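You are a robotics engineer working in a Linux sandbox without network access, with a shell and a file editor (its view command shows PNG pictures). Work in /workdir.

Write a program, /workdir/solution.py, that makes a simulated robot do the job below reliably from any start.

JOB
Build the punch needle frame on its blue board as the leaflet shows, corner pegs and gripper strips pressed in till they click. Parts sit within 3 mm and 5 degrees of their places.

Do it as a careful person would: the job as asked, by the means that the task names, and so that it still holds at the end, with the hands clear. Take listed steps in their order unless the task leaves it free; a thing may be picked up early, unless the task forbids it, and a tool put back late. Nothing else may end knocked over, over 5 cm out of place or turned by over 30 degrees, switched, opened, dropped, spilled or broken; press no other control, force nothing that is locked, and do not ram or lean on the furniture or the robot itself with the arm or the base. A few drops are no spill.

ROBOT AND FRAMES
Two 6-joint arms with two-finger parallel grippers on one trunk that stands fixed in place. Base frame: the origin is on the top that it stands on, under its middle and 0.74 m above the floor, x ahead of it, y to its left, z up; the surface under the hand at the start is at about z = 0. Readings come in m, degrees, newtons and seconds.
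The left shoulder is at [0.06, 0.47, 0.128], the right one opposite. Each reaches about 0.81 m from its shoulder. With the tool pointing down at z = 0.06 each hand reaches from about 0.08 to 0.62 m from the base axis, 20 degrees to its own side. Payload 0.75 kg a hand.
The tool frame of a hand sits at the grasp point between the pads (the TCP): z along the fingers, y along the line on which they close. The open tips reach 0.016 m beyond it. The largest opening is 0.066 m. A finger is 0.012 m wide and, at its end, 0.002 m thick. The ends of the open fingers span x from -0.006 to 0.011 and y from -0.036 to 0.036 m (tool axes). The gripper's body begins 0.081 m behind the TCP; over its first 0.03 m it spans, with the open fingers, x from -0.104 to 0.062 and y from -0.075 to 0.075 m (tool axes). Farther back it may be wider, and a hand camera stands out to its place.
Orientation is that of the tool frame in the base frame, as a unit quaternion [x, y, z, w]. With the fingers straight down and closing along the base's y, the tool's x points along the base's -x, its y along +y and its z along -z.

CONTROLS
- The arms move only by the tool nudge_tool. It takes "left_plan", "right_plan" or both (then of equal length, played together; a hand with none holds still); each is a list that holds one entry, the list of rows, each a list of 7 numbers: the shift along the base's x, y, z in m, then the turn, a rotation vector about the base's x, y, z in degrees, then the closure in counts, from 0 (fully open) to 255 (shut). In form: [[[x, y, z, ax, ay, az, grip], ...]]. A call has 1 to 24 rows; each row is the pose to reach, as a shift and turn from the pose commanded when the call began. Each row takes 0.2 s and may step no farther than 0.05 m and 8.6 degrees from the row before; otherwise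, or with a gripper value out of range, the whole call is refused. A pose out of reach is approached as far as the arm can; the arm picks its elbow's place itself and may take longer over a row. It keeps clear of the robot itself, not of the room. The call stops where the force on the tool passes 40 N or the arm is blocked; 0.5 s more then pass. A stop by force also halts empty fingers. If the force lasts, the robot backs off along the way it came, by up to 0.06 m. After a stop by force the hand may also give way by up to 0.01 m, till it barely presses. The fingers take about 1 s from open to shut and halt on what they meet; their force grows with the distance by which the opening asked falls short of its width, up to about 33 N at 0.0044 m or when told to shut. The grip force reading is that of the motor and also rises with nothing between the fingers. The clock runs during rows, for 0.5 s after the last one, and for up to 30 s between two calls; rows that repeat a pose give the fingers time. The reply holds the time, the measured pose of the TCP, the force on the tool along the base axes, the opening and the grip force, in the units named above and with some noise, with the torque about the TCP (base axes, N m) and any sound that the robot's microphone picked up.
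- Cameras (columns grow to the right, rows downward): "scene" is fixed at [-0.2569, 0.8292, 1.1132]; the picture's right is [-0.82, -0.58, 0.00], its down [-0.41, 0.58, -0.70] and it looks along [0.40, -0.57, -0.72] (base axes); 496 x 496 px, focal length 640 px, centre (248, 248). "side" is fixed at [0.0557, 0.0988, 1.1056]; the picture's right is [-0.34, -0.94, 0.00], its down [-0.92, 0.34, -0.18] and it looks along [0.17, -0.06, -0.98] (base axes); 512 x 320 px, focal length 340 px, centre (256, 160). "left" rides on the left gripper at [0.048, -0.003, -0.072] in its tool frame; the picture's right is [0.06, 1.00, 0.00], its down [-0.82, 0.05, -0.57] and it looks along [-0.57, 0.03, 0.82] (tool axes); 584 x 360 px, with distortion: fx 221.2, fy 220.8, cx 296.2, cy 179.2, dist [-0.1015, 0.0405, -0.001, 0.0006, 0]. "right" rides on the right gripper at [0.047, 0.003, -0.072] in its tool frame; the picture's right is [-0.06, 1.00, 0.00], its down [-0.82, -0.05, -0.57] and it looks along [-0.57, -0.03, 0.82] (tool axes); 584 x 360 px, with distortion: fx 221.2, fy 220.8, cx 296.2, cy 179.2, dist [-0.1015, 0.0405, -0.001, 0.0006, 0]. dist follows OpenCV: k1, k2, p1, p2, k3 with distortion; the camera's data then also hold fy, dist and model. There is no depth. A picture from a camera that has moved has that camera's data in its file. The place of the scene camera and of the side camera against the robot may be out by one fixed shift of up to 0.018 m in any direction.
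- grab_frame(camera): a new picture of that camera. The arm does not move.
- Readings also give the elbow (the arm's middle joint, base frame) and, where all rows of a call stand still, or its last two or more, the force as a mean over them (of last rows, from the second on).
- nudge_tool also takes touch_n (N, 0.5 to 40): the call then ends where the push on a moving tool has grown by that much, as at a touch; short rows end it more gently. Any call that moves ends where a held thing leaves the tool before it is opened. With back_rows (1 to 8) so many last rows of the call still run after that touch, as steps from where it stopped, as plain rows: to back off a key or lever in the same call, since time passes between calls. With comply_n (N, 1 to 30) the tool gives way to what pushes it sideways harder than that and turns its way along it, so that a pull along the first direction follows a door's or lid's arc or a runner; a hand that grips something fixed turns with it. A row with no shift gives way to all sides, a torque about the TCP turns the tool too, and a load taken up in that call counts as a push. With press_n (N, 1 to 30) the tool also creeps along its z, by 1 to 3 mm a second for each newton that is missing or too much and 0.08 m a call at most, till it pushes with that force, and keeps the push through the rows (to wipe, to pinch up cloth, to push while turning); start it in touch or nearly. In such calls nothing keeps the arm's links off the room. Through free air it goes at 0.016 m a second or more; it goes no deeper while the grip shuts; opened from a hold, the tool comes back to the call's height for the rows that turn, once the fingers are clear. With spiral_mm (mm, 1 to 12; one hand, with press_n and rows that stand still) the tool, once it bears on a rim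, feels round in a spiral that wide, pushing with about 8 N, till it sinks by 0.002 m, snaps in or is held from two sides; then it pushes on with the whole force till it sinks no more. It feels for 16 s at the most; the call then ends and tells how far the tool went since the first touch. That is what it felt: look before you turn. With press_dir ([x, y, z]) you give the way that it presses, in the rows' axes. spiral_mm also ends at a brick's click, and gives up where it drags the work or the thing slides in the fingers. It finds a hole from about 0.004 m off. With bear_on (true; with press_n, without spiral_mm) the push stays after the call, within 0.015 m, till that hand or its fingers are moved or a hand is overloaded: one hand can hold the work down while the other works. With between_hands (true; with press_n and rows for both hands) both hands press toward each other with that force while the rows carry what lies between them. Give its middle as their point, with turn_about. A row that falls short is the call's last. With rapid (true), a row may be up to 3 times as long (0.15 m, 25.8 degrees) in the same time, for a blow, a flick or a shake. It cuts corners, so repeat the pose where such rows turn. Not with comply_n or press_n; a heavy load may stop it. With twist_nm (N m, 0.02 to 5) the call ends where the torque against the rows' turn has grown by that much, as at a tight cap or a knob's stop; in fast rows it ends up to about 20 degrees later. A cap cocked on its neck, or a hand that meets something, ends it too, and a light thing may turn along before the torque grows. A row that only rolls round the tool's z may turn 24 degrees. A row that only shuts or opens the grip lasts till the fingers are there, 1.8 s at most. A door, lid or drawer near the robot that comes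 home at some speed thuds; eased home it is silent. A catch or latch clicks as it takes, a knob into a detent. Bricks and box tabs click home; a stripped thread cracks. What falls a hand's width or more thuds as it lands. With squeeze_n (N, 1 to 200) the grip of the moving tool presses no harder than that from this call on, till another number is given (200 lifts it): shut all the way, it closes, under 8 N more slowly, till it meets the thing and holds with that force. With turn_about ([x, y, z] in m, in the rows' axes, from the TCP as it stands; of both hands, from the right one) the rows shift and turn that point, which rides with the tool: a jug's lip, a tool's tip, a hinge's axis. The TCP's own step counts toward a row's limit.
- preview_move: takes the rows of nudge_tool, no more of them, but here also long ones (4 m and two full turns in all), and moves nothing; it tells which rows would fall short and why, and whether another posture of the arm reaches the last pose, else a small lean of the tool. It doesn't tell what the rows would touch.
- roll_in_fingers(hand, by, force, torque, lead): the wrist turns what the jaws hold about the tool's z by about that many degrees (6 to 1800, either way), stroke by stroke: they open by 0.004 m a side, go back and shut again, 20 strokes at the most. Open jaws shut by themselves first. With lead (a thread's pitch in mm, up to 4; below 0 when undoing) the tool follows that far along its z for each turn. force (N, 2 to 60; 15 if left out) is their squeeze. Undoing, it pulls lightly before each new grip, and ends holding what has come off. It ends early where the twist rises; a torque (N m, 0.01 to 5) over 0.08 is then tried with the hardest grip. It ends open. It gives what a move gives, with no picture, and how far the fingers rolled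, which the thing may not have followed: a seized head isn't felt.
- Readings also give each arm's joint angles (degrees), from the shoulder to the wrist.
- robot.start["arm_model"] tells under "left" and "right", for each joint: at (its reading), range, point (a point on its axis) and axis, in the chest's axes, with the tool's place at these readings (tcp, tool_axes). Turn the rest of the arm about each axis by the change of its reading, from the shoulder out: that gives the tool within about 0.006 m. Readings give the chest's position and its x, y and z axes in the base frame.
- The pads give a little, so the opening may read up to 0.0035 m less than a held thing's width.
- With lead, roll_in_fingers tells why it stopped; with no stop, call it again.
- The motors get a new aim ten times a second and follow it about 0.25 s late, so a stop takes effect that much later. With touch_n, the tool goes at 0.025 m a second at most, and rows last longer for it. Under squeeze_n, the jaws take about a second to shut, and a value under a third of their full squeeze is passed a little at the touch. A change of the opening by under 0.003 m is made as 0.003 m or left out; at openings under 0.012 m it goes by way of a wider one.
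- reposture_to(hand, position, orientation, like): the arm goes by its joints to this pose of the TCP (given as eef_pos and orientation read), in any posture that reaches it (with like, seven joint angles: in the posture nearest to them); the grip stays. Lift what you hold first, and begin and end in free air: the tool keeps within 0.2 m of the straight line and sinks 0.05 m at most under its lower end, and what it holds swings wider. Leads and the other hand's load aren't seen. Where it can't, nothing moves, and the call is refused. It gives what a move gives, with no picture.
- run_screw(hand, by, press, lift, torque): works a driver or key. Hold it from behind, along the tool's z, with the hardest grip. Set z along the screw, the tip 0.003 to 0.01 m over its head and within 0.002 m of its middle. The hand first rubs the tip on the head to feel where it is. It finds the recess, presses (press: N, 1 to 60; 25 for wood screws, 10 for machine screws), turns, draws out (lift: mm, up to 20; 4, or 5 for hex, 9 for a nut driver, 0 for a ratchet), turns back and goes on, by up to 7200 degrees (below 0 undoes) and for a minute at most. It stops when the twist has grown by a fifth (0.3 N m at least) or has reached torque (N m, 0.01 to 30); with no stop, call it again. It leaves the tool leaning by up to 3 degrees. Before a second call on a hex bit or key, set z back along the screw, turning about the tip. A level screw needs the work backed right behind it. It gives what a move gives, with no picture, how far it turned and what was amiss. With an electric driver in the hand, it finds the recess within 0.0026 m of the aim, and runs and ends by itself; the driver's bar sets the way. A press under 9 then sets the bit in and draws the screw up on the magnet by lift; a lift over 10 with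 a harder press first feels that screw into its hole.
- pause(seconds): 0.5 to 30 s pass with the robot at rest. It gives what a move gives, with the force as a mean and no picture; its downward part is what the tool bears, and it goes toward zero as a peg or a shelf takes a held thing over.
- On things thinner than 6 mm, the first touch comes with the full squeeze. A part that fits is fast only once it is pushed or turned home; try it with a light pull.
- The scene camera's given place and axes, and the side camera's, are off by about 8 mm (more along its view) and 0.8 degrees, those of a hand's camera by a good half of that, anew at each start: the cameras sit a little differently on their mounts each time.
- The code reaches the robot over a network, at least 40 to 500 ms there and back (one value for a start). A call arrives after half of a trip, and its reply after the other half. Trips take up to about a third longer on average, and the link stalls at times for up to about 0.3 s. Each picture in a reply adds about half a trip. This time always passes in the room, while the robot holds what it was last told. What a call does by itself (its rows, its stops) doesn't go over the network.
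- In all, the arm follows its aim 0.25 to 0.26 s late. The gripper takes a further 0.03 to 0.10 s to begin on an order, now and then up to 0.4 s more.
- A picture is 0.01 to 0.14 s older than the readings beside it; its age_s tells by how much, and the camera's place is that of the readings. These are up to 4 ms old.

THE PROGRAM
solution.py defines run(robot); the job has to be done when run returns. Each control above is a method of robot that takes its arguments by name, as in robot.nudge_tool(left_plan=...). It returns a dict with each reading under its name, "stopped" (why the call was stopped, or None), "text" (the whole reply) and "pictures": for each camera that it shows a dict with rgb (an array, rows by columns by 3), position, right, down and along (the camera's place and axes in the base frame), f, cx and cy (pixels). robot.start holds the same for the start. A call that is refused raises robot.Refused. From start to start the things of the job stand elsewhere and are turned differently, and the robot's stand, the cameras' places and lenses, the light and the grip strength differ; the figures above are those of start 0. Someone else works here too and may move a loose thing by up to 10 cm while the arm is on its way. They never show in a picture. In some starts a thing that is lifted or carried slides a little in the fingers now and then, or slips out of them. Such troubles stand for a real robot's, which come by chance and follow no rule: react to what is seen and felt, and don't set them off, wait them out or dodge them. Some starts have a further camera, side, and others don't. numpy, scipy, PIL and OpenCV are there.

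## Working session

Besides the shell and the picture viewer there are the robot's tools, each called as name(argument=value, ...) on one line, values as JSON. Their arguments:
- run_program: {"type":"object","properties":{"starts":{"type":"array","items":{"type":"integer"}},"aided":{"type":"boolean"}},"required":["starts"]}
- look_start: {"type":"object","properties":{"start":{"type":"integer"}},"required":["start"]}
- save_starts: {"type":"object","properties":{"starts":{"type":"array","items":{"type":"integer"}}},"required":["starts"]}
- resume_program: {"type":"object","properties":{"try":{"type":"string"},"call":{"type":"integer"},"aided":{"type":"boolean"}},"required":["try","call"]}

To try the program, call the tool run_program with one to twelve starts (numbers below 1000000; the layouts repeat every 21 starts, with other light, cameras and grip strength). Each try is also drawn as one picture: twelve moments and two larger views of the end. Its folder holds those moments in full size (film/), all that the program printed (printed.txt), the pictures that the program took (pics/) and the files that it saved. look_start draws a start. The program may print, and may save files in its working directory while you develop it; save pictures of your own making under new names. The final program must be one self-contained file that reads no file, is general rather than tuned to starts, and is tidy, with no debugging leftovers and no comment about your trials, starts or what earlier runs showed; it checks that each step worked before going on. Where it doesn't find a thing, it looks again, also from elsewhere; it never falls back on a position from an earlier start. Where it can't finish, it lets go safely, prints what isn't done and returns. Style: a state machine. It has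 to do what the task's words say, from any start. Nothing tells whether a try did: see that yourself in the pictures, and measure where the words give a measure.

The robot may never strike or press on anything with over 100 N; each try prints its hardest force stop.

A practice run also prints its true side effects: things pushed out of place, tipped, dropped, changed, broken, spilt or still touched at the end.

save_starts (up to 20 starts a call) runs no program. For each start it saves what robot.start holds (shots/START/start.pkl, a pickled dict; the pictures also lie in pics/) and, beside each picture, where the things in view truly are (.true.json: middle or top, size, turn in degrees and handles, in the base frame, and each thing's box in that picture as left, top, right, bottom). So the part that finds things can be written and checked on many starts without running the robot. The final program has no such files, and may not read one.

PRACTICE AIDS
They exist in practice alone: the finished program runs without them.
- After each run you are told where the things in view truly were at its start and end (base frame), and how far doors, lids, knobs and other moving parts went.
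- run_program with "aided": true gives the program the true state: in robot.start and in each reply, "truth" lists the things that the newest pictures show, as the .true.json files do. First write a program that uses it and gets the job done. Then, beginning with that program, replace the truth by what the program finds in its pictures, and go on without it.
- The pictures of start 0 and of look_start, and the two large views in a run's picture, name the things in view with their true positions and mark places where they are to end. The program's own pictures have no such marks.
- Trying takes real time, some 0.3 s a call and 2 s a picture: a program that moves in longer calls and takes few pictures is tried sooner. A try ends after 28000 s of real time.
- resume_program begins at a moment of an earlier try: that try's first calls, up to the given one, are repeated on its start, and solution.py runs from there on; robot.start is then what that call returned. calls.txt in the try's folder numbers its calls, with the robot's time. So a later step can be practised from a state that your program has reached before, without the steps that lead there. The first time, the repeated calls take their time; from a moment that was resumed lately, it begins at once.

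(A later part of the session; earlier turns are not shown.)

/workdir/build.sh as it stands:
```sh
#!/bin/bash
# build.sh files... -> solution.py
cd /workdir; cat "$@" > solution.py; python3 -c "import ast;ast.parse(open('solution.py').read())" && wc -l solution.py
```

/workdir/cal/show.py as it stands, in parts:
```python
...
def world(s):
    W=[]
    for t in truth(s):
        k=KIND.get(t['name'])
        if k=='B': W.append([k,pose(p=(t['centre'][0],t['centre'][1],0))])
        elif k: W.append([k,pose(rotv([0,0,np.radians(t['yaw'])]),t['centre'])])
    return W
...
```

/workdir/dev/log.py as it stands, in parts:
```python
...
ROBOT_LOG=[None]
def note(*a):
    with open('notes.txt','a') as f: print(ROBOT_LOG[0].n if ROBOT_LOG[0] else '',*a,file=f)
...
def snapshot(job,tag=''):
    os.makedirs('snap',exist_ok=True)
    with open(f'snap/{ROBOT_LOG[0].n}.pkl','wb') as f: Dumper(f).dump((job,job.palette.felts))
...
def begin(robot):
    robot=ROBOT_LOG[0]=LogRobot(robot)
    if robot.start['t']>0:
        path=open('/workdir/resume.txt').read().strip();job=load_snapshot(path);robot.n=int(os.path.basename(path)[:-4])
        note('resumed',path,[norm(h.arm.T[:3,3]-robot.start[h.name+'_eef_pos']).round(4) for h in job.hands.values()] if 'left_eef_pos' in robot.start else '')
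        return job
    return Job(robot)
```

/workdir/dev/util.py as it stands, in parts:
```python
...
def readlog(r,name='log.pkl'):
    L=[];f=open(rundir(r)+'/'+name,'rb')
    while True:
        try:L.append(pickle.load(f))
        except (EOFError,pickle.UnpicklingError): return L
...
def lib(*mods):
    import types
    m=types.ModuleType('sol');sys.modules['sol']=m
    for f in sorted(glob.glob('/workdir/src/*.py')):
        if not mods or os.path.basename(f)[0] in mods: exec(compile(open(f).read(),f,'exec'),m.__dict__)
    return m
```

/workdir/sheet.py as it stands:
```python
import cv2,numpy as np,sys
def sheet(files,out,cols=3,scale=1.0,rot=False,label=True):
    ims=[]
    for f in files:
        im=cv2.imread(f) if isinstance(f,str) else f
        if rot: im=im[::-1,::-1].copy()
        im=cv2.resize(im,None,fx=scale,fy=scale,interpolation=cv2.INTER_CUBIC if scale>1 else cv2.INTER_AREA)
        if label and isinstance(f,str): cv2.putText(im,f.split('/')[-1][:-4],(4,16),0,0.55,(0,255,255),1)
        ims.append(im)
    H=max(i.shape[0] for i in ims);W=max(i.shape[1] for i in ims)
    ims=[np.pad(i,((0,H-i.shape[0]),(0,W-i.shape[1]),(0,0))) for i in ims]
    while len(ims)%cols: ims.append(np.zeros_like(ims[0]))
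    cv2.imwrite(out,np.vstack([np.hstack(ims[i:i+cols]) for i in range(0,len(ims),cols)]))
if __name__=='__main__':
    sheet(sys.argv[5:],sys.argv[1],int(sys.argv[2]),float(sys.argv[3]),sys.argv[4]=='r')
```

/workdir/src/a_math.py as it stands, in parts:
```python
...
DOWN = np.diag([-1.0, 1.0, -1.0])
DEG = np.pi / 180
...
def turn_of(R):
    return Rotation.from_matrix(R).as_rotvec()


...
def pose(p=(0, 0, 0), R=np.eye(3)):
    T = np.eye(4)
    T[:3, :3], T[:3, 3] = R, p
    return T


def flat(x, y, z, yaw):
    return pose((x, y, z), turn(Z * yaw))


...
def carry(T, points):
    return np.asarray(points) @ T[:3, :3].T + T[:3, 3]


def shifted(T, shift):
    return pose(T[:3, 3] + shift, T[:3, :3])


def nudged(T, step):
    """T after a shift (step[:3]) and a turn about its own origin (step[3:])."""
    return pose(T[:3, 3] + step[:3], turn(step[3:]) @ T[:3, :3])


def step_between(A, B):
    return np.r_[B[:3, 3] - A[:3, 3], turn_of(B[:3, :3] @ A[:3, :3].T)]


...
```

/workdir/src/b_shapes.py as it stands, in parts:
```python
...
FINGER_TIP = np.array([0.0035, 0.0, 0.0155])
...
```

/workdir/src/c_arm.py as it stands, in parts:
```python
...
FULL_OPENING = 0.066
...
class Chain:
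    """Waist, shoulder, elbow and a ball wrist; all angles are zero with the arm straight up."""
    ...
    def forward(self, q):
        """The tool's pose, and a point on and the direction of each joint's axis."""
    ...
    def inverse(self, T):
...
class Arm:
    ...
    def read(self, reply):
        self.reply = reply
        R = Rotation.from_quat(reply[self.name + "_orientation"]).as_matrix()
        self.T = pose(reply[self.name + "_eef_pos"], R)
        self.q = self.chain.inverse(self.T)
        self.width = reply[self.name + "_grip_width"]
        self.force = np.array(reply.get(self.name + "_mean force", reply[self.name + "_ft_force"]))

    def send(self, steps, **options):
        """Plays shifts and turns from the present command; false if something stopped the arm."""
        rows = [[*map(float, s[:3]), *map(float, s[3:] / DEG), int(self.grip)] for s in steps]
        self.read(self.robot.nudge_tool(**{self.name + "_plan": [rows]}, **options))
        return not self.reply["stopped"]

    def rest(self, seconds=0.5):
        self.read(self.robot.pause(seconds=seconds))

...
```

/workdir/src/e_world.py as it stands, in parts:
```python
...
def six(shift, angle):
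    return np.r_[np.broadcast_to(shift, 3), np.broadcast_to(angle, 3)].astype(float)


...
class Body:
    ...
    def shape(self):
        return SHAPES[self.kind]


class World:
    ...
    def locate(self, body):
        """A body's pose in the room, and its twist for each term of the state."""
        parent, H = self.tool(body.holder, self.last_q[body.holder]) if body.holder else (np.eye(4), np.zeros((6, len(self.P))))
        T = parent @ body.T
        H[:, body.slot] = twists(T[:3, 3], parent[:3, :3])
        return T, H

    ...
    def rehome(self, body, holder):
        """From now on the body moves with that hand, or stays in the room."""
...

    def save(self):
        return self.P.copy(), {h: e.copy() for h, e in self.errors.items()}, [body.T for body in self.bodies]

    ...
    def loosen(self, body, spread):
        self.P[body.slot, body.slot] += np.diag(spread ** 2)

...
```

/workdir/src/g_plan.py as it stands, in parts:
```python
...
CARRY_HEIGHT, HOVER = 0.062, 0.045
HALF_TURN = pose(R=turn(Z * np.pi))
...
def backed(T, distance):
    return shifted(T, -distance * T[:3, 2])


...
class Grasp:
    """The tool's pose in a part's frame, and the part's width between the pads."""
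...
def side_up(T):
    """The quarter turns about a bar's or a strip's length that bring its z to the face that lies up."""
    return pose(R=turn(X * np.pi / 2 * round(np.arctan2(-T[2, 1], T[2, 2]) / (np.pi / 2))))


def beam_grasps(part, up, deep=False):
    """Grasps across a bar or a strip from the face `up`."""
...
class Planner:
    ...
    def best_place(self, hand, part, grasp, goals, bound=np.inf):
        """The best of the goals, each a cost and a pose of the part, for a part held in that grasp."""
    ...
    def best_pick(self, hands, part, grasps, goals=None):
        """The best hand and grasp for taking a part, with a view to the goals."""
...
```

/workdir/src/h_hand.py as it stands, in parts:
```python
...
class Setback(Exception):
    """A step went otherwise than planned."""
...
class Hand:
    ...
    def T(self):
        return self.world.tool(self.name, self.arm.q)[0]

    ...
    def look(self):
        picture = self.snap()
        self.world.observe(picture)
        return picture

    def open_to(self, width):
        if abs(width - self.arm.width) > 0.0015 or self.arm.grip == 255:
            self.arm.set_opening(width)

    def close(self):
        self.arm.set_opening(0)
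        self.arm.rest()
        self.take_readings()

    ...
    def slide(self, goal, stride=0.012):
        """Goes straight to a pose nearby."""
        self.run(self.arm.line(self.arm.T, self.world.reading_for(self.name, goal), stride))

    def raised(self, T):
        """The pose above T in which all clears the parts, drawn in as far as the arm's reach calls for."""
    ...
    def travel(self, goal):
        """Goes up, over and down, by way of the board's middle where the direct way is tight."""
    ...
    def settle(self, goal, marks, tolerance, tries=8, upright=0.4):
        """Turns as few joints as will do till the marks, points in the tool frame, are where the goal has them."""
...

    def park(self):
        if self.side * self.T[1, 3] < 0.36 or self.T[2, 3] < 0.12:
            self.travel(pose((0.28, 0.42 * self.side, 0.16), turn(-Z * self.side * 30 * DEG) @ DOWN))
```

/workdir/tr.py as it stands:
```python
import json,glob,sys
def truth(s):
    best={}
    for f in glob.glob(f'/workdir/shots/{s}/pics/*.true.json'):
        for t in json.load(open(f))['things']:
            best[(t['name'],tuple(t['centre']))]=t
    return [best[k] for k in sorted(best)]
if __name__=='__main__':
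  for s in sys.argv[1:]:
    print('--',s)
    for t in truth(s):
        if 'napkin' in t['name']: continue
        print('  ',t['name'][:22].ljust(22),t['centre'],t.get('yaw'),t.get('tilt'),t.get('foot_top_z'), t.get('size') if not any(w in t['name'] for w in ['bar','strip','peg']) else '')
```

```bash
cd /workdir; export OMP_NUM_THREADS=1; python3 - <<'E'
p='/workdir/src/e_world.py';s=open(p).read()
s=s.replace('''    def save(self):''','''    def grip(self, body, hand, planned):
        """The closing pads centre the body and square it; along them it stays where it was."""
        self.rehome(body, hand)
        tip = pose(FINGER_TIP)
        slip = step_between(tip, body.T @ inverse(planned) @ tip)
        free = np.array([1, 0, 1, 0, 1, 0])
        body.T = nudged(tip, slip * free) @ inverse(tip) @ planned
        self.P[body.slot, :] *= free[:, None]
        self.P[:, body.slot] *= free
        self.loosen(body, six(0.0004, 0.05 if body.kind == "peg" else (0.012, 0.012, 0.005)))

    def save(self):''')
open(p,'w').write(s)
p='/workdir/src/h_hand.py';s=open(p).read()
s=s.replace('''    def park(self):''','''    def see(self, *bodies):
        """Looks, and makes sure that these are where they are thought to be."""
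        picture = self.look()
        for body in bodies:
            if body.seen != self.world.clock:
                raise Setback(f"the {body.kind} is not where it was")
        return picture

    def take(self, part, move):
        """From over the part: closes round it, and makes sure that the pads have its width between them."""
        aim = lambda: self.world.locate(part)[0] @ move.grasp.tool
        depth = FINGER_TIP[2] - carry(inverse(move.grasp.tool), part.shape.corners)[:, 2].clip(0).min() + 0.005
        self.open_to(move.opening)
        self.slide(backed(aim(), depth))
        self.look()
        self.settle(backed(aim(), depth), FINGER_TIP[None], 0.0007, tries=4)
        self.slide(aim(), 0.008)
        self.settle(aim(), FINGER_TIP[None], 0.001, tries=2, upright=1)
        self.close()
        if not -0.0037 < self.arm.width - move.grasp.width < 0.002:
            raise Setback(f"the fingers missed the {part.kind}")
        self.world.grip(part, self.name, inverse(move.grasp.tool))

    def let_go(self, opening):
        part = self.load
        self.open_to(opening)
        self.world.rehome(part, None)
        self.world.loosen(part, six(0.002, 0.1) if part.kind == "peg" else six(0.0007, (0.015, 0.015, 0.005)))
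        self.slide(backed(self.T, HOVER))

    def park(self):''')
open(p,'w').write(s)
E
cat > dev/e1.py <<'E'
def rel(T): return np.r_[T[:3,3]*1e3,turn_of(T[:3,:3])/DEG]
def fetch(job,part,goals,hands=('left',)):
    m=job.planner.best_pick(hands,part,beam_grasps(part,side_up(part.T)),goals);h=job.hands[m.hand]
    note('pick',m.cost,m.opening,rel(m.grasp.tool))
    h.other.park();h.open_to(FULL_OPENING);h.travel(backed(part.T@m.grasp.tool,HOVER));h.see(part)
    h.take(part,m);note('held',h.arm.width,h.arm.reply[h.name+'_finger_force'],rel(part.T@m.grasp.tool))
    h.slide(h.raised(h.T));h.look();note('held',rel(part.T@m.grasp.tool))
    return h,m
def run(robot):
    job=begin(robot);W=job.world
    site=flat(W.board.T[0,3]-.02,.12,.02,np.pi/2)
    bars=sorted([b for b in W.parts if b.kind=='long bar'],key=lambda b:b.T[1,3])
    for part,y in zip(bars,(-.08,.08)):
        slot=lambda:site@pose((0,y,0))
        goals=[(0,slot()),(0,slot()@HALF_TURN)]
        h,m=fetch(job,part,goals)
        pl=job.planner.best_place('left',part,Grasp(inverse(part.T),.03),goals);note('place',pl.cost)
        aim=lambda up:shifted(pl.goal,Z*up)@inverse(part.T)
        h.travel(aim(.03));h.look();h.slide(aim(.004));h.look();note('held',rel(part.T@m.grasp.tool))
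        marks=carry(part.T,[X*.1,-X*.1])
        for k in range(5):
            n=ROBOT_LOG[0].n;h.slide(aim(.012));h.slide(aim(.003));e0=rel(inverse(aim(.003))@h.T)
            w=h.settle(aim(.003),marks,.0004,tries=10,upright=.15);note('settle',e0,round(w*1e3,2),ROBOT_LOG[0].n-n-2)
        h.slide(aim(0));note('down',rel(inverse(pl.goal)@W.locate(part)[0]),h.arm.force)
        h.look();note('down',rel(inverse(pl.goal)@W.locate(part)[0]))
        h.let_go(pl.opening);note('free',rel(inverse(pl.goal)@part.T));h.look();note('free',rel(inverse(pl.goal)@part.T))
        h.open_to(FULL_OPENING);h.slide(backed(h.T,.04));h.look();note('free',rel(inverse(pl.goal)@part.T),rel(part.T))
        if y<0: site=part.T@(np.eye(4) if part.T[1,0]>0 else HALF_TURN)@pose((0,.08,0))
    job.site=site;snapshot(job)
E
./build.sh src/*.py dev/log.py dev/e1.py; echo /workdir/runs/009_start30/snap/51.pkl > resume.txt; tail -3 runs/009_start30/calls.txt
```

```text
1578 solution.py
49 78.9 s pause
50 79.1 s grab_frame
51 93.8 s nudge_tool
```

resume_program(try="runs/009_start30", call=51)

```text
start 30: the program crashed; ended at 218 s after 106 calls; force stops 0; side effects: none; picture: runs/010_start30/film.png
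truly, at the start (base frame, m): long frame bar middle [0.195, 0.379, 0.02], turned -100.0 degrees; short frame bar middle [0.307, 0.385, 0.02], turned -90.0 degrees; short frame bar middle [0.382, 0.385, 0.02], turned -90.0 degrees; long gripper strip middle [0.177, -0.134, 0.015], turned -141.0 degrees; long gripper strip middle [0.275, -0.14, 0.015], turned -90.0 degrees; short gripper strip middle [0.096, 0.024, 0.007], turned 117.0 degrees; short gripper strip middle [0.416, -0.123, 0.015], turned -51.0 degrees; corner peg middle [0.215, -0.225, 0.017], turned 97.0 degrees; corner peg middle [0.146, -0.29, 0.009], turned -49.0 degrees; corner peg middle [0.317, -0.225, 0.017], turned -120.0 degrees; corner peg middle [0.435, -0.257, 0.017], turned -135.0 degrees; long frame bar middle [0.401, 0.094, 0.02], turned 100.0 degrees; frame kit board middle [0.317, 0.105, 0.016], turned -90.0 degrees; frame leaflet middle [0.611, 0.11, 0.133], turned -97.0 degrees; cream napkin middle [0.327, -0.442, 0.022], its own corners [[0.408, -0.372, 0.001], [0.369, -0.493, 0.001], [0.342, -0.557, 0.001], [0.297, -0.387, 0.045]], 24% lying open
truly, at the end (base frame, m): long frame bar middle [0.195, 0.379, 0.02], turned -100.0 degrees; short frame bar middle [0.307, 0.385, 0.02], turned -90.0 degrees; short frame bar middle [0.382, 0.385, 0.02], turned -90.0 degrees; long gripper strip middle [0.177, -0.134, 0.015], turned -141.0 degrees; long gripper strip middle [0.275, -0.14, 0.015], turned -90.0 degrees; short gripper strip middle [0.096, 0.024, 0.007], turned 117.0 degrees; short gripper strip middle [0.416, -0.123, 0.015], turned -51.0 degrees; corner peg middle [0.216, -0.225, 0.017], turned 7.0 degrees; corner peg middle [0.146, -0.29, 0.009], turned -49.0 degrees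; corner peg middle [0.317, -0.224, 0.017], turned 151.0 degrees; corner peg middle [0.435, -0.256, 0.017], turned 135.0 degrees; long frame bar middle [0.377, 0.119, 0.02], turned 90.0 degrees; cream napkin middle [0.327, -0.442, 0.022], its own corners [[0.408, -0.372, 0.001], [0.369, -0.493, 0.001], [0.342, -0.557, 0.001], [0.297, -0.387, 0.045]], 24% lying open; yellow t-shirt middle [0.286, 0.68, 0.032], its own corners (two of the hem, then the upper outer ends) [[0.29, 0.601, 0.001], [0.282, 0.673, 0.001], [0.384, 0.729, 0.001], [0.209, 0.625, 0.001]], the middle of its top edge [0.308, 0.764, 0.005], 20% lying open; frame kit board middle [0.317, 0.105, 0.016], turned -90.0 degrees
Traceback (most recent call last):
  File "solution.py", line 1565, in run
    h,m=fetch(job,part,goals)
        ~~~~~^^^^^^^^^^^^^^^^
  File "solution.py", line 1555, in fetch
    h.take(part,m);note('held',h.arm.width,h.arm.reply[h.name+'_finger_force'],rel(part.T@m.grasp.tool))
    ~~~~~~^^^^^^^^
  File "solution.py", line 1441, in take
    self.slide(aim(), 0.008)
    ~~~~~~~~~~^^^^^^^^^^^^^^
  File "solution.py", line 1368, in slide
    self.run(self.arm.line(self.arm.T, self.world.reading_for(self.name, goal), stride))
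    ~~~~~~~~^^^^^^^^^^^^^^^^^^^^^^^^^^^^^^^^^^^^^^^^^^^^^^^^^^^^^^^^^^^^^^^^^^^^^^^^^^^^
  File "solution.py", line 1364, in run
    raise Setback(f"the {self.name} arm was stopped: {self.arm.reply['stopped']}")
<run_path>.Setback: the left arm was stopped: None
```

```bash
cd /workdir; export OMP_NUM_THREADS=1; cat runs/010_start30/notes.txt; cat > dev/q.py <<'E'
"""q.py run n0 n1 : joint angles, forces per call"""
from util import *
S=lib('a','b','c')
L=readlog(sys.argv[1]);a,b=int(sys.argv[2]),int(sys.argv[3])
M=readlog('009_start0')[0][3];C={h:S.Chain(M['arm_model'][h],np.array(M['chest position'])) for h in('left','right')}
np.set_printoptions(precision=1)
for n,name,kw,r in L:
    if a<=n<=b and name!='grab_frame':
        for h in C:
            if h+'_plan' in kw or (name=='pause' and len(sys.argv)>4 and h==sys.argv[4]):
                T=S.pose(r[h+'_eef_pos'],S.Rotation.from_quat(r[h+'_orientation']).as_matrix());row=np.array(kw[h+'_plan'][0][-1]) if name!='pause' else np.zeros(7)
                print(n,h[0],len(kw.get(h+'_plan',[[]])[0]),row[:3]*1e3,{k:v for k,v in kw.items() if 'plan' not in k} or '','->',T[:3,3]*1e3,C[h].inverse(T)/S.DEG,'F',np.array(r[h+'_ft_force']),'w%.1f'%(r[h+'_grip_width']*1e3),[(k,v) for k,v in r.items() if v is not None and not k.startswith(('left','right','chest','t','pict'))] or '')
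E
cd dev; python3 q.py 010 97 106
```

```text
51 resumed /workdir/runs/009_start30/snap/51.pkl [np.float64(0.0003), np.float64(0.0002)]
51 pick 0.22222222222222227 0.048 [  3.5   0.   12.5   0.  180.    0. ]
55   look l 0:1.00 2:0.98 3:0.76 4:0.91 1:0.78
59   look l 0:1.00 2:0.96 3:0.63 4:0.90 1:0.21
66 held 0.0295 28.1 [ 0.95  0.   -1.64  0.    0.3   0.  ]
69   look l 0:1.00 2h:0.98 3:0.82 1:0.69 4:0.92
69 held [ 1.39  0.05 -1.18 -0.02  0.44  0.45]
69 place 0.11111111111111113
72   look l 2h:0.95 0:1.00 3:0.57 4:0.71
75   look l 2h:0.96 0:1.00 3:0.34 4:0.54
75 held [ 1.77  0.05 -1.19 -0.03  0.37  0.47]
87 settle [ 1.11 -0.2  -0.53  0.09  0.11 -0.13] 0.7 10
99 settle [ 0.52  0.15 -0.57  0.08  0.11 -0.12] 0.84 10
111 settle [ 1.7  -2.45 -5.01  0.81  0.84 -0.12] 1.01 10
123 settle [ 2.77 -3.17 -8.49  0.89  1.09 -0.08] 1.02 10
134 settle [ 0.47 -0.07 -1.28  0.4   0.11  0.21] 0.28 9
135 down [-1.43  0.89  2.21 -0.23  0.1  -0.2 ] [-3.8  3.3 -0.8]
137   look l 2h:0.97 0:1.00 3:0.33 4:0.59
137 down [-0.17  0.64  2.32 -0.48  0.07 -0.13]
139 free [-0.17  0.64  2.32 -0.48  0.07 -0.13]
141   look l 0:1.00 3:0.80 1:0.72 4:0.92 2:0.99
141 free [-0.93  0.32  0.05 -0.02  0.   -0.03]
145   look l 0:1.00 2:0.95 3:0.93 1:0.80 4:1.00
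145 free [-1.02  0.3   0.06 -0.02 -0.01 -0.04] [384.38 118.98  20.06  -0.01  -0.02  89.96]
145 pick 0.3467582824255715 0.048 [  3.5   0.   12.5   0.  180.    0. ]
148   look l 0:1.00 3:0.95 1:0.96 4:0.52
152   look l 0:1.00 3:0.91 1:0.96
97 l 2 [ 3.  -3.6 -0.3]  -> [382.4 128.5  32.5] [ -48.5   41.4   73.4    4.7   66.8 -138.3] F [-1.   1.2 -0.3] w29.5 
98 l 2 [-2.3  2.7  0.2]  -> [381.7 130.2  32.5] [ -48.5   41.3   73.5    4.9   67.1 -138.8] F [-0.9  1.6 -0.7] w29.5 
99 l 2 [ 1.2 -2.2 12.1]  -> [381.2 130.1  32.4] [ -48.4   41.4   73.5    4.6   67.2 -138.3] F [ 4.3 -4.8 -3.2] w29.5 
100 l 2 [ 1.3 -1.9 10.9]  -> [380.5 129.7  39.9] [ -48.5   41.    72.5    4.4   69.  -138.3] F [-1.   1.1 -4.6] w29.5 
101 l 2 [  0.6   5.1 -22. ]  -> [383.9 127.8  37.5] [ -48.4   40.9   73.2    4.6   67.  -138.5] F [ 1.7 -2.3  1.3] w29.5 
102 l 2 [-4.4  3.  -4.7]  -> [381.  131.5  35.1] [ -48.3   41.2   73.2    4.5   68.1 -138.3] F [-1.2  0.8  0.3] w29.5 
103 l 2 [ 1.9 -3.4 -2.7]  -> [381.3 129.3  30.4] [ -48.3   41.7   73.3    4.1   67.2 -138.1] F [ 1.4 -1.6  0. ] w29.5 
104 l 2 [0.8 0.7 0.1]  -> [382.2 129.5  30.1] [ -48.3   41.7   73.3    4.4   67.  -138.5] F [-0.8  0.3  0.1] w29.5 
105 l 2 [-0.9 -0.4 11.9]  -> [381.1 130.4  30. ] [ -48.3   41.7   73.4    4.4   67.3 -138.5] F [ 4.1 -5.2 -2.2] w29.5 
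106 l 2 [ 0.4 -0.5  3.4]  -> [379.9 131.4  30.2] [ -48.3   41.7   73.4    4.1   67.8 -137.8] F [ 2.8 -4.3 -3.1] w29.5 
```

```bash
cd /workdir/dev; export OMP_NUM_THREADS=1; cat > q2.py <<'E'
from util import *
S=lib('a','b','c')
L=[]
for r in sys.argv[1].split(','): L+=readlog(r)[bool(L):]
a,b=int(sys.argv[2]),int(sys.argv[3]);h=sys.argv[4]
M=L[0][3];C=S.Chain(M['arm_model'][h],np.array(M['chest position']))
P=lambda r:S.pose(r[h+'_eef_pos'],S.Rotation.from_quat(r[h+'_orientation']).as_matrix())
np.set_printoptions(precision=2,formatter={'float':lambda x:'%5.2f'%x})
cmd=P(M);q0=C.inverse(cmd);c0=q0
for n,name,kw,r in L:
    if name=='grab_frame' or name=='start': continue
    if h+'_plan' in kw:
        row=np.array(kw[h+'_plan'][0][-1]);cmd=S.nudged(cmd,np.r_[row[:3],row[3:6]*S.DEG])
    q=C.inverse(P(r));c=C.inverse(cmd);T,p,ax=C.forward(q)
    tau=np.cross(ax,T[:3,3]-p)@r[h+'_ft_force']+ax@r[h+'_ft_torque']
    if a<=n<=b: print(n,name[0],'dc',np.clip((c-c0)/S.DEG,-9,9),'dq',np.clip((q-q0)/S.DEG,-9,9),'lead',(c-q)/S.DEG,'tau',tau)
    q0,c0=q,c
E
python3 q2.py 009_start30,010 52 112 left;python3 q2.py 009_start30,010 146 160 left
```

```text
52 n dc [-9.00  9.00 -9.00  1.59  2.30 -9.00] dq [-9.00  9.00 -9.00  2.79  0.98 -9.00] lead [ 0.03  1.08 -0.76 -0.13 -0.07 -0.20] tau [-0.25  0.71  2.57 -0.22  1.51  0.05]
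53 n dc [-9.00  9.00 -9.00  3.26  0.05 -9.00] dq [-9.00  9.00 -9.00  4.43  1.73 -9.00] lead [ 0.48 -0.02  0.49 -1.29 -1.76  0.51] tau [ 0.61  0.77  2.71  0.07  1.86  0.01]
54 p dc [ 0.00  0.00  0.00  0.00  0.00  0.00] dq [-0.01  0.06 -0.12 -0.00  0.07 -0.01] lead [ 0.49 -0.08  0.61 -1.29 -1.82  0.52] tau [ 0.18  0.45  2.33 -0.07  1.68  0.02]
56 n dc [ 0.00  0.00  0.00  0.00  0.00  0.00] dq [ 0.03  0.01  0.09 -0.09 -0.24  0.03] lead [ 0.46 -0.08  0.52 -1.20 -1.59  0.49] tau [ 0.25 -0.61  0.02  0.07  0.44  0.00]
57 n dc [ 1.06  0.17  4.74 -2.14 -6.26  1.63] dq [ 0.80 -0.08  4.22 -1.98 -5.92  0.93] lead [ 0.72  0.16  1.04 -1.36 -1.93  1.19] tau [-0.02 -1.11 -0.95  0.07 -0.14 -0.01]
58 p dc [ 0.00  0.00  0.00  0.00  0.00  0.00] dq [ 0.01 -0.03  0.15  0.00 -0.12 -0.08] lead [ 0.71  0.19  0.89 -1.37 -1.81  1.27] tau [-0.27 -1.37 -1.03 -0.05 -0.11 -0.02]
60 n dc [ 0.00  0.01 -0.01 -0.27  0.01  0.42] dq [-0.01  0.04  0.03 -0.01  0.03  0.56] lead [ 0.72  0.15  0.86 -1.63 -1.83  1.13] tau [ 0.23 -0.92 -0.50  0.16  0.09 -0.01]
61 n dc [-0.01 -0.01  0.03 -0.19 -0.03 -0.74] dq [ 0.19  0.07  0.06 -0.70 -0.23 -0.03] lead [ 0.52  0.07  0.83 -1.12 -1.63  0.42] tau [ 0.04 -0.74  0.22  0.05  0.46  0.01]
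62 n dc [-0.57  1.50  1.37  1.27 -2.67 -0.38] dq [-0.30  1.14  1.50  1.03 -2.71 -0.79] lead [ 0.26  0.43  0.69 -0.88 -1.60  0.83] tau [-0.23 -1.43 -1.31 -0.07 -0.31 -0.01]
63 n dc [ 0.01  0.01  0.21 -0.52 -0.24  0.89] dq [-0.08  0.24  0.13 -0.10 -0.41  0.82] lead [ 0.35  0.20  0.78 -1.30 -1.42  0.90] tau [-0.30 -0.85 -0.61 -0.04  0.02  0.00]
64 n dc [-0.01 -0.02 -0.99  0.03  1.07 -1.17] dq [-0.02  0.05 -0.00 -0.09  0.44 -0.95] lead [ 0.36  0.13 -0.21 -1.18 -0.79  0.68] tau [ 0.27  0.40  1.25  0.12  0.70  0.02]
65 n dc [ 0.00  0.00  0.00  0.00  0.00  0.00] dq [-0.03  0.00 -0.08 -0.06  0.42  0.01] lead [ 0.39  0.13 -0.13 -1.11 -1.21  0.67] tau [ 0.25 -0.10  1.06 -0.00  0.95 -0.00]
66 p dc [ 0.00  0.00  0.00  0.00  0.00  0.00] dq [-0.01  0.01 -0.03 -0.00  0.01 -0.01] lead [ 0.39  0.11 -0.11 -1.11 -1.22  0.68] tau [ 0.41 -0.89  0.45  0.13  0.81 -0.01]
67 n dc [-0.15 -4.22 -5.20  0.02  8.31 -0.16] dq [-0.17 -1.84 -5.10  0.12  8.27  0.01] lead [ 0.41 -2.26 -0.20 -1.22 -1.19  0.52] tau [ 0.38  2.06  0.96  0.07 -0.29  0.01]
68 p dc [ 0.00  0.00  0.00  0.00  0.00  0.00] dq [ 0.04 -0.08 -0.03 -0.10 -0.03  0.06] lead [ 0.37 -2.18 -0.17 -1.12 -1.16  0.46] tau [-0.25  2.04  0.98 -0.16 -0.25  0.00]
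70 n dc [ 0.78 -5.39  9.00  0.07 -8.83  9.00] dq [ 0.51 -7.03  9.00  0.07 -8.53  9.00] lead [ 0.63 -0.54  0.67 -1.12 -1.47  1.19] tau [ 0.02 -0.52 -1.45  0.06 -0.72 -0.02]
71 p dc [ 0.00  0.00  0.00  0.00  0.00  0.00] dq [-0.01 -0.03  0.08  0.00 -0.06 -0.01] lead [ 0.64 -0.52  0.59 -1.12 -1.41  1.21] tau [-0.27 -0.47 -1.46  0.02 -0.78  0.04]
73 n dc [-0.55  2.06  2.51  0.23 -4.16 -0.57] dq [-0.33  1.00  2.92  0.17 -4.70 -0.21] lead [ 0.42  0.54  0.18 -1.06 -0.87  0.85] tau [ 0.27 -0.73 -0.87  0.11 -0.23 -0.00]
74 p dc [ 0.00  0.00  0.00  0.00  0.00  0.00] dq [ 0.04 -0.04  0.14 -0.12 -0.11  0.08] lead [ 0.38  0.58  0.04 -0.94 -0.75  0.77] tau [ 0.57 -0.81 -0.48  0.24  0.11  0.01]
76 n dc [ 0.36  0.54 -1.91  0.20  2.47 -0.17] dq [ 0.06  0.57 -1.14  0.09  2.30 -0.03] lead [ 0.68  0.55 -0.74 -0.83 -0.58  0.64] tau [ 0.04  0.83  2.53 -0.10  1.43  0.00]
77 n dc [ 0.08  0.65  1.33  0.07 -2.42 -0.04] dq [ 0.01  0.71  0.42  0.09 -1.81 -0.29] lead [ 0.75  0.49  0.17 -0.85 -1.20  0.89] tau [-0.11 -1.10 -0.99 -0.00 -0.17  0.01]
78 n dc [-0.00 -0.01 -0.01  0.19  0.89 -0.02] dq [-0.00 -0.04  0.39  0.59  0.15 -0.09] lead [ 0.75  0.53 -0.23 -1.25 -0.46  0.96] tau [-0.27 -0.59 -0.56 -0.12 -0.28 -0.00]
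79 n dc [ 0.00  0.01  0.01 -0.72 -1.08  0.30] dq [-0.02  0.01  0.14 -0.56 -0.87  0.00] lead [ 0.77  0.52 -0.35 -1.42 -0.67  1.26] tau [ 0.24 -1.11 -1.12  0.16 -0.23  0.00]
80 n dc [ 0.00 -1.57 -0.02  0.52  0.88 -0.01] dq [ 0.09  0.04 -0.05 -0.09  1.14  0.33] lead [ 0.69 -1.08 -0.32 -0.81 -0.93  0.92] tau [ 0.25  1.37  1.05  0.05  0.07  0.02]
81 n dc [ 0.00 -0.22  0.01 -0.03 -1.42  0.03] dq [-0.02  0.02 -0.09  0.20 -0.94 -0.14] lead [ 0.72 -1.31 -0.22 -1.04 -1.41  1.09] tau [ 0.32  1.36  1.06  0.06  0.31 -0.02]
82 n dc [-0.00 -0.01 -0.01  0.01  0.78 -0.02] dq [ 0.01 -0.06  0.04  0.01 -0.10  0.16] lead [ 0.71 -1.26 -0.27 -1.04 -0.52  0.91] tau [-0.12  1.34  0.24 -0.10 -0.54 -0.03]
83 n dc [-0.00 -0.00  0.00  0.01  0.23 -0.27] dq [ 0.02 -0.04  0.01  0.19  0.63 -0.52] lead [ 0.68 -1.22 -0.28 -1.22 -0.93  1.15] tau [-0.27  1.74  1.60 -0.25  0.29 -0.00]
84 n dc [ 0.01  0.02 -0.00 -0.38 -1.00  0.90] dq [ 0.02  0.03 -0.27 -0.31 -0.39  1.11] lead [ 0.68 -1.23 -0.01 -1.28 -1.53  0.94] tau [ 0.04  1.38  1.07  0.02  0.32 -0.01]
85 n dc [-0.02 -0.02  0.01  0.06  1.00 -1.15] dq [ 0.01  0.02 -0.12 -0.09  0.93 -0.89] lead [ 0.65 -1.27  0.12 -1.13 -1.47  0.67] tau [-0.21  1.78  1.66 -0.09  0.34  0.03]
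86 n dc [ 0.01  0.02 -0.00 -0.05 -0.95  0.77] dq [-0.04 -0.01 -0.08  0.19 -0.71  0.18] lead [ 0.71 -1.24  0.20 -1.38 -1.71  1.27] tau [ 0.37  1.29  0.78  0.11  0.14 -0.03]
87 n dc [-0.00 -0.01 -0.01 -0.09  1.12 -0.03] dq [ 0.02 -0.09  0.15 -0.13  0.15  0.16] lead [ 0.68 -1.17  0.04 -1.33 -0.75  1.07] tau [-0.18  0.19 -0.81 -0.04 -0.81  0.01]
88 n dc [-0.03 -0.75 -1.15  0.02  1.34 -0.46] dq [ 0.02 -0.03 -0.49 -0.08  1.21 -0.13] lead [ 0.63 -1.88 -0.63 -1.23 -0.62  0.74] tau [-0.02  1.84  1.12  0.04 -0.10  0.07]
89 n dc [-0.28  1.42  1.40  0.27 -1.86  0.03] dq [-0.09  0.03  0.59  0.07 -1.30 -0.19] lead [ 0.43 -0.49  0.18 -1.03 -1.18  0.95] tau [ 0.34 -0.54 -1.54  0.17 -0.77  0.01]
90 n dc [ 0.00  0.14  0.01  0.14 -0.00  0.00] dq [-0.02 -0.08  0.17  0.02 -0.32 -0.04] lead [ 0.45 -0.28  0.01 -0.91 -0.86  1.00] tau [ 0.05 -0.72 -1.35  0.02 -0.58 -0.02]
91 n dc [ 0.00 -0.00 -0.01  0.18  0.47 -0.01] dq [ 0.04  0.00 -0.02  0.08  0.60  0.03] lead [ 0.41 -0.28  0.03 -0.80 -0.99  0.96] tau [ 0.26  0.49  0.63  0.04  0.13 -0.03]
92 n dc [ 0.01  0.01  0.00 -0.04 -1.00  0.41] dq [-0.03 -0.04  0.10  0.20 -0.86  0.18] lead [ 0.45 -0.23 -0.06 -1.04 -1.13  1.19] tau [-0.40 -0.08 -0.26 -0.17 -0.05 -0.04]
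93 n dc [-0.01 -0.01  0.00 -0.20  0.95 -0.54] dq [-0.04 -0.02  0.04 -0.04  0.55  0.08] lead [ 0.48 -0.23 -0.10 -1.19 -0.73  0.57] tau [ 0.01 -0.23 -0.76  0.11 -0.58  0.03]
94 n dc [-0.00  0.01  0.01 -0.01 -0.88 -0.28] dq [ 0.03  0.00 -0.01 -0.13  0.01 -0.24] lead [ 0.44 -0.23 -0.07 -1.07 -1.61  0.53] tau [ 0.08  0.34  0.86  0.04  0.61  0.00]
95 n dc [ 0.00  0.00  0.00 -0.00 -0.25  0.01] dq [-0.01  0.05  0.02  0.07 -0.87 -0.15] lead [ 0.45 -0.27 -0.09 -1.14 -0.99  0.69] tau [ 0.18 -0.07 -0.54  0.09 -0.28  0.02]
96 n dc [ 0.00 -0.00 -0.02  0.01  1.19  0.42] dq [-0.01 -0.02  0.04  0.02  1.26 -0.05] lead [ 0.46 -0.25 -0.14 -1.15 -1.06  1.15] tau [ 0.17  0.85  0.65  0.07 -0.00  0.01]
97 n dc [ 0.00  0.02  0.01 -0.04 -1.36  0.22] dq [ 0.01  0.06 -0.12 -0.03 -1.00  0.40] lead [ 0.46 -0.30 -0.01 -1.15 -1.43  0.98] tau [ 0.09  0.44  0.74 -0.02  0.46 -0.03]
98 n dc [-0.01 -0.01 -0.00  0.04  1.03 -0.45] dq [-0.01 -0.07  0.15  0.22  0.30 -0.42] lead [ 0.46 -0.24 -0.16 -1.33 -0.70  0.95] tau [ 0.18  0.38  0.65  0.02  0.23  0.02]
99 n dc [ 0.01 -1.44 -0.06 -0.19  0.01  0.42] dq [ 0.04  0.02 -0.02 -0.25  0.08  0.47] lead [ 0.43 -1.70 -0.20 -1.27 -0.77  0.90] tau [-0.08  0.83 -1.29  0.06 -1.35 -0.01]
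100 n dc [ 0.02 -0.49 -1.42 -0.18  1.76 -0.33] dq [-0.04 -0.34 -0.97 -0.21  1.76 -0.01] lead [ 0.48 -1.85 -0.66 -1.24 -0.77  0.58] tau [-0.04  2.11  1.53  0.00  0.08  0.03]
101 n dc [ 0.36  1.81  1.46  0.30 -2.09 -0.07] dq [ 0.13 -0.09  0.62  0.14 -2.02 -0.18] lead [ 0.72  0.04  0.18 -1.08 -0.84  0.69] tau [-0.13 -0.72 -1.11 -0.07 -0.41 -0.02]
102 n dc [ 0.00  0.58  0.00 -0.42  1.20  0.52] dq [ 0.06  0.29  0.03 -0.11  1.16  0.14] lead [ 0.66  0.33  0.16 -1.39 -0.81  1.08] tau [-0.13 -0.16  0.22 -0.09  0.13 -0.03]
103 n dc [ 0.00  0.30  0.01 -0.25 -1.25  0.19] dq [-0.01  0.48  0.13 -0.32 -0.98  0.22] lead [ 0.67  0.15  0.04 -1.32 -1.08  1.04] tau [-0.01 -0.05 -0.54  0.06 -0.27 -0.02]
104 n dc [-0.00 -0.01  0.01  0.35 -0.01 -0.49] dq [ 0.00  0.05 -0.02  0.25 -0.12 -0.43] lead [ 0.67  0.09  0.06 -1.22 -0.98  0.98] tau [-0.23 -0.10  0.09 -0.09  0.02  0.04]
105 n dc [ 0.01 -1.44 -0.03 -0.32  0.80  0.45] dq [-0.02 -0.03  0.07 -0.03  0.30 -0.00] lead [ 0.70 -1.32 -0.04 -1.51 -0.47  1.43] tau [-0.32  0.24 -1.71  0.01 -1.48  0.03]
106 n dc [ 0.00 -0.41 -0.02 -0.01  0.01  0.30] dq [ 0.07 -0.02  0.00 -0.26  0.44  0.76] lead [ 0.63 -1.70 -0.06 -1.26 -0.90  0.97] tau [-0.40  1.02 -0.77 -0.15 -0.97 -0.03]
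107 n dc [-0.01 -0.30  0.01  0.01 -0.72 -0.75] dq [-0.02 -0.03  0.01 -0.08 -0.76 -0.74] lead [ 0.64 -1.96 -0.06 -1.17 -0.86  0.96] tau [-0.31  0.58 -1.48 -0.12 -1.23  0.02]
108 n dc [ 0.01 -0.25 -0.04  0.16  0.86  0.82] dq [ 0.02 -0.16  0.02  0.07  0.94  0.51] lead [ 0.63 -2.05 -0.11 -1.07 -0.94  1.26] tau [-0.40  1.20  0.11 -0.20 -0.56 -0.01]
109 n dc [ 0.00  0.02  0.02 -0.03 -1.44  0.04] dq [ 0.02 -0.14 -0.07  0.10 -1.18  0.27] lead [ 0.62 -1.90 -0.03 -1.20 -1.20  1.03] tau [-0.15  0.52 -1.39 -0.03 -1.19 -0.02]
110 n dc [-0.01 -0.02 -0.00  0.05  1.17 -0.58] dq [-0.03 -0.07 -0.02  0.06  0.81 -0.51] lead [ 0.64 -1.84 -0.01 -1.21 -0.84  0.96] tau [ 0.16  0.61 -0.78  0.04 -0.98 -0.02]
111 n dc [ 0.01  0.02 -0.00 -0.04 -0.78  0.59] dq [-0.01 -0.09  0.08  0.16 -0.45  0.07] lead [ 0.67 -1.74 -0.09 -1.42 -1.17  1.48] tau [ 0.38  0.78 -0.80  0.12 -0.82 -0.01]
112 n dc [-0.42 -0.63 -1.43  0.46  2.11 -0.70] dq [-0.25 -0.42 -0.90  0.17  1.69 -0.21] lead [ 0.50 -1.94 -0.63 -1.13 -0.75  0.99] tau [ 0.55  2.05  1.01  0.12 -0.23  0.01]
146 n dc [ 9.00 -9.00  9.00 -1.78 -9.00  9.00] dq [ 9.00 -9.00  9.00 -1.83 -9.00  9.00] lead [ 0.71  0.64  0.87 -1.09 -1.62  1.11] tau [-0.08 -0.31 -1.67 -0.02 -0.58 -0.00]
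147 p dc [ 0.00  0.00  0.00  0.00  0.00  0.00] dq [-0.01 -0.03  0.06  0.00 -0.03 -0.01] lead [ 0.72  0.67  0.81 -1.09 -1.58  1.12] tau [-0.14 -0.10 -1.43 -0.09 -0.72 -0.00]
149 n dc [ 0.00  0.00  0.00  0.00  0.00  0.00] dq [ 0.10  0.07 -0.02 -0.07  0.09  0.13] lead [ 0.62  0.60  0.83 -1.02 -1.68  0.98] tau [-0.06  0.02 -0.53 -0.03 -0.40  0.02]
150 n dc [-2.15  4.96  4.55  1.49 -9.00 -2.65] dq [-1.95  2.52  4.31  0.87 -7.56 -2.36] lead [ 0.42  3.05  1.08 -0.40 -3.32  0.69] tau [ 0.12 -0.51 -0.67  0.14  0.33  0.04]
151 p dc [ 0.00  0.00  0.00  0.00  0.00  0.00] dq [ 0.02  0.01  0.11  0.01 -0.12  0.09] lead [ 0.40  3.04  0.97 -0.41 -3.20  0.60] tau [ 0.19 -0.40 -0.59  0.11  0.29 -0.02]
153 n dc [ 0.88  2.65 -0.09  0.01 -1.13  0.82] dq [-0.33  0.45 -0.07  0.27  0.05 -0.64] lead [ 1.61  5.24  0.95 -0.67 -4.39  2.06] tau [ 0.21 -0.24 -0.27  0.16  0.34 -0.03]
154 n dc [ 0.48  2.35 -0.14  0.04 -1.07  0.51] dq [-0.09  0.06  0.03  0.13 -0.12 -0.16] lead [ 2.18  7.53  0.78 -0.75 -5.34  2.73] tau [ 0.01 -0.31 -0.37 -0.04  0.34 -0.03]
155 n dc [ 0.40  2.27 -0.19  0.06 -0.96  0.43] dq [ 0.01 -0.00  0.05  0.00 -0.05  0.01] lead [ 2.57  9.80  0.54 -0.69 -6.25  3.15] tau [-0.17 -0.33 -0.54 -0.27  0.21 -0.05]
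156 n dc [ 0.37  2.22 -0.24  0.08 -0.94  0.39] dq [ 0.06  0.04  0.07  0.01 -0.11  0.05] lead [ 2.89 11.99  0.24 -0.62 -7.08  3.50] tau [-0.10 -0.18 -0.07 -0.15  0.42 -0.02]
157 n dc [ 0.33  6.14  1.65  0.10 -7.04  0.45] dq [ 0.03  0.00  0.02  0.00 -0.03  0.03] lead [ 3.19 18.12  1.87 -0.53 -14.09  3.92] tau [ 0.09 -0.42 -0.62  0.00  0.25 -0.05]
```

```bash
cd /workdir/dev; export OMP_NUM_THREADS=1; python3 - <<'E'
from util import *
L=readlog('010')
for n,name,kw,r in L:
    if n in(150,153,157): print(n,[l for l in r['text'].split('\n') if not l.startswith(('right','chest'))])
    if n==152: print(r['pictures']['left'])
E
python3 - <<'E'
import re
s=open('/workdir/dev/e1.py').read()
open('/workdir/dev/e2.py','w').write(s[:s.index('def run(')]+'''def run(robot):
    job=begin(robot);h=job.hands['left'];a=h.arm
    h.travel(pose((.3,.12,.08),DOWN))
    def show(t):
        T,p,ax=a.chain.forward(a.q);r=a.reply
        note(t,a.T[:3,3]*1e3,a.q/DEG,np.array(r['left_ft_force']),np.array(r['left_ft_torque']))
    for k in range(3): a.rest();show('pause')
    for rows in (1,1,1,1,1,2,2,2,2,10,10,10,10): a.send([np.zeros(6)]*rows);show(rows)
    for k in range(3): a.rest(2);show('pause')
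    for k in range(8): a.send([np.r_[0,0,1e-4*(-1)**k,0,0,0]]);show('tiny')
''')
E
cd ..; ./build.sh src/*.py dev/log.py dev/e2.py
```

```text
150 ['t: 212.1', 'left_eef_pos: [0.2006, 0.3897, 0.0606]', 'left_orientation: [-0.622, 0.783, 0.026, 0.018]', 'left_ft_force: [-0.1, 1.1, 4.4]', 'left_ft_torque: [0.03, 0.17, -0.03]', 'left_grip_width: 0.048', 'left_finger_force: 0.1', 'left_joint angles: [33.3, -27.0, 0.0, 149.8, -3.4, 59.4, 111.9]', 'left_elbow: [-0.01, 0.516, 0.4221]', "left hand out of reach, approached as far as the arm can: row 3 (row 3: the arm would meet the robot's body; short by 0.004 m and 0.0 degrees)", "left joints allow a turn about the tool's z of: [160.0, -60.0]"]
{'position': array([0.192, 0.339, 0.128]), 'right': array([-0.986,  0.168,  0.014]), 'down': array([0.14 , 0.767, 0.626]), 'along': array([ 0.094,  0.619, -0.779]), 'f': 221.2, 'cx': 296.2, 'cy': 179.2, 'fy': 220.8, 'dist': array([-0.102,  0.041, -0.001,  0.001,  0.   ]), 'model': 'radial', 'age_s': 0.029}
153 ['t: 214.6', 'left_eef_pos: [0.2002, 0.3899, 0.0592]', 'left_orientation: [-0.622, 0.782, 0.03, 0.019]', 'left_ft_force: [0.0, 1.2, 2.8]', 'left_ft_torque: [0.08, 0.15, 0.04]', 'left_grip_width: 0.048', 'left_finger_force: 0.1', 'left_joint angles: [33.5, -26.6, 0.0, 149.9, -3.6, 59.3, 112.4]', 'left_elbow: [-0.007, 0.5152, 0.4229]', "left hand out of reach, approached as far as the arm can: row 1 (row 1: the arm would meet the robot's body; short by 0.007 m and 1.0 degrees)", "left joints allow a turn about the tool's z of: [160.0, 0.0]"]
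157 ['t: 218.3', 'left_eef_pos: [0.2003, 0.3903, 0.0582]', 'left_orientation: [-0.622, 0.782, 0.03, 0.02]', 'left_ft_force: [-0.2, 0.3, 3.7]', 'left_ft_torque: [0.06, 0.14, 0.06]', 'left_grip_width: 0.048', 'left_finger_force: 0.1', 'left_joint angles: [33.5, -26.4, 0.0, 150.0, -3.6, 59.0, 112.4]', 'left_elbow: [-0.0069, 0.514, 0.423]', "left hand out of reach, approached as far as the arm can: row 1 (row 1: the arm would meet the robot's body; short by 0.007 m and 0.0 degrees)", "left joints allow a turn about the tool's z of: [20.0, 0.0]"]
1567 solution.py
```

resume_program(try="runs/009_start30", call=51)

```text
start 30: the program ran to its end; ended at 137 s after 28 calls; force stops 0; side effects: none; picture: runs/011_start30/film.png
truly, at the start (base frame, m): long frame bar middle [0.195, 0.379, 0.02], turned -100.0 degrees; short frame bar middle [0.307, 0.385, 0.02], turned -90.0 degrees; short frame bar middle [0.382, 0.385, 0.02], turned -90.0 degrees; long gripper strip middle [0.177, -0.134, 0.015], turned -141.0 degrees; long gripper strip middle [0.275, -0.14, 0.015], turned -90.0 degrees; short gripper strip middle [0.096, 0.024, 0.007], turned 117.0 degrees; short gripper strip middle [0.416, -0.123, 0.015], turned -51.0 degrees; corner peg middle [0.215, -0.225, 0.017], turned 97.0 degrees; corner peg middle [0.146, -0.29, 0.009], turned -49.0 degrees; corner peg middle [0.317, -0.225, 0.017], turned -120.0 degrees; corner peg middle [0.435, -0.257, 0.017], turned -135.0 degrees; long frame bar middle [0.401, 0.094, 0.02], turned 100.0 degrees; frame kit board middle [0.317, 0.105, 0.016], turned -90.0 degrees; frame leaflet middle [0.611, 0.11, 0.133], turned -97.0 degrees; cream napkin middle [0.327, -0.442, 0.022], its own corners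 [[0.408, -0.372, 0.001], [0.369, -0.493, 0.001], [0.342, -0.557, 0.001], [0.297, -0.387, 0.045]], 24% lying open
truly, at the end (base frame, m): long frame bar middle [0.195, 0.379, 0.02], turned -100.0 degrees; short frame bar middle [0.307, 0.385, 0.02], turned -90.0 degrees; short frame bar middle [0.382, 0.385, 0.02], turned -90.0 degrees; long gripper strip middle [0.177, -0.134, 0.015], turned -141.0 degrees; long gripper strip middle [0.275, -0.14, 0.015], turned -90.0 degrees; short gripper strip middle [0.096, 0.024, 0.007], turned 117.0 degrees; short gripper strip middle [0.416, -0.123, 0.015], turned -51.0 degrees; corner peg middle [0.215, -0.225, 0.017], turned 97.0 degrees; corner peg middle [0.146, -0.29, 0.009], turned -49.0 degrees; corner peg middle [0.317, -0.225, 0.017], turned -120.0 degrees; corner peg middle [0.435, -0.257, 0.017], turned -135.0 degrees; long frame bar middle [0.401, 0.094, 0.02], turned 100.0 degrees; frame kit board middle [0.317, 0.105, 0.016], turned -90.0 degrees; cream napkin middle [0.327, -0.442, 0.022], its own corners [[0.408, -0.372, 0.001], [0.369, -0.493, 0.001], [0.342, -0.557, 0.001], [0.297, -0.387, 0.045]], 24% lying open; frame leaflet middle [0.611, 0.11, 0.133], turned -97.0 degrees
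```

```bash
cd /workdir; cat runs/011*/notes.txt
```

```text
51 resumed /workdir/runs/009_start30/snap/51.pkl [np.float64(0.0003), np.float64(0.0002)]
53 pause [296.4 124.2  71.4] [-57.7   30.38  83.53   4.58  69.1  -57.15] [-3.3  6.2 -0.2] [ 0.03  0.06 -0.02]
54 pause [296.6 123.8  71.6] [-57.7   30.44  83.39   4.58  69.17 -57.15] [-3.   5.7  0.3] [0.08 0.1  0.03]
55 pause [296.5 123.4  71.6] [-57.67  30.47  83.34   4.41  69.16 -57.05] [-3.7  6.2  0.3] [0.06 0.08 0.02]
56 1 [296.6 123.1  71.7] [-57.73  30.48  83.31   4.51  69.12 -57.15] [-3.   4.7  0.1] [0.07 0.06 0.02]
57 1 [296.7 123.   71.8] [-57.72  30.49  83.27   4.51  69.15 -57.14] [-1.9  4.3  0.6] [ 0.08  0.08 -0.03]
58 1 [296.9 122.7  71.8] [-57.72  30.56  83.17   4.51  69.19 -57.14] [-3.1  4.8  1. ] [ 0.06  0.06 -0.01]
59 1 [297.  122.5  71.8] [-57.72  30.59  83.11   4.51  69.21 -57.14] [-2.8  3.9  0.5] [0.02 0.1  0.01]
60 1 [297.1 122.4  71.8] [-57.72  30.62  83.07   4.51  69.22 -57.13] [-2.2  3.4 -0.3] [0.04 0.06 0.02]
61 2 [297.1 122.2  71.9] [-57.73  30.64  83.02   4.5   69.26 -57.14] [-1.8  3.4  0.4] [ 0.06  0.06 -0.01]
62 2 [297.1 122.3  71.9] [-57.73  30.62  83.04   4.51  69.25 -57.14] [-1.9  3.3  0.9] [-0.02  0.05  0.02]
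63 2 [297.2 122.1  71.9] [-57.73  30.66  82.98   4.5   69.27 -57.14] [-1.9  3.3  0.6] [ 0.03  0.06 -0.02]
64 2 [297.2 122.   71.9] [-57.78  30.64  83.02   4.61  69.2  -57.23] [-1.5  2.5  0.9] [0.01 0.07 0.03]
65 10 [297.3 121.8  71.8] [-57.78  30.69  82.97   4.61  69.2  -57.23] [-0.7  2.5 -0.1] [0.03 0.05 0.02]
66 10 [297.5 121.7  71.7] [-57.77  30.73  82.92   4.61  69.21 -57.22] [-1.1  2.4  0.9] [0.03 0.03 0.01]
67 10 [297.6 121.6  71.5] [-57.76  30.76  82.91   4.61  69.18 -57.1 ] [-0.9  2.8  0.8] [ 0.02  0.04 -0.01]
68 10 [297.6 121.5  71.4] [-57.77  30.79  82.89   4.61  69.17 -57.11] [-0.1  1.2  1.2] [ 0.02 -0.01 -0.01]
69 pause [297.6 121.5  71.2] [-57.77  30.8   82.91   4.61  69.14 -57.11] [-0.6  2.6  0.2] [-0.04  0.03  0.04]
70 pause [297.7 121.1  70.7] [-57.79  30.91  82.85   4.61  69.1  -57.13] [0.1 1.  0.5] [0.03 0.03 0.  ]
71 pause [297.7 121.1  70.6] [-57.79  30.91  82.86   4.61  69.08 -57.14] [-0.9  1.1  2. ] [-0.04  0.02 -0.02]
72 tiny [297.7 121.1  70.5] [-57.79  30.92  82.87   4.61  69.06 -57.14] [-0.8  1.9  1.4] [ 0.   -0.02 -0.01]
73 tiny [297.7 121.1  70.5] [-57.82  30.98  82.78   4.67  69.19 -57.18] [-1.   1.6  1.1] [0.02 0.02 0.02]
74 tiny [297.7 121.1  70.4] [-57.82  30.99  82.79   4.68  69.17 -57.19] [-0.2  1.9  0.3] [-0.01  0.01  0.01]
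75 tiny [297.8 121.   70.4] [-57.81  31.01  82.75   4.68  69.19 -57.18] [-3.2  3.1 -0.2] [-0.03 -0.02  0.01]
76 tiny [297.9 121.   70.5] [-57.77  30.96  82.82   4.61  69.08 -57.12] [-3.2  3.3 -0.2] [-0.08 -0.02  0.01]
77 tiny [298.  120.9  70.5] [-57.77  30.98  82.78   4.61  69.09 -57.12] [-1.7  3.8 -0.2] [-0.09 -0.06  0.  ]
78 tiny [298.1 120.8  70.6] [-57.76  31.    82.73   4.61  69.13 -57.22] [-2.9  4.2 -0.7] [-0.13 -0.04  0.02]
79 tiny [298.2 120.8  70.6] [-57.75  31.01  82.71   4.61  69.13 -57.21] [-3.4  3.6 -0.1] [-0.08 -0.01  0.01]
```

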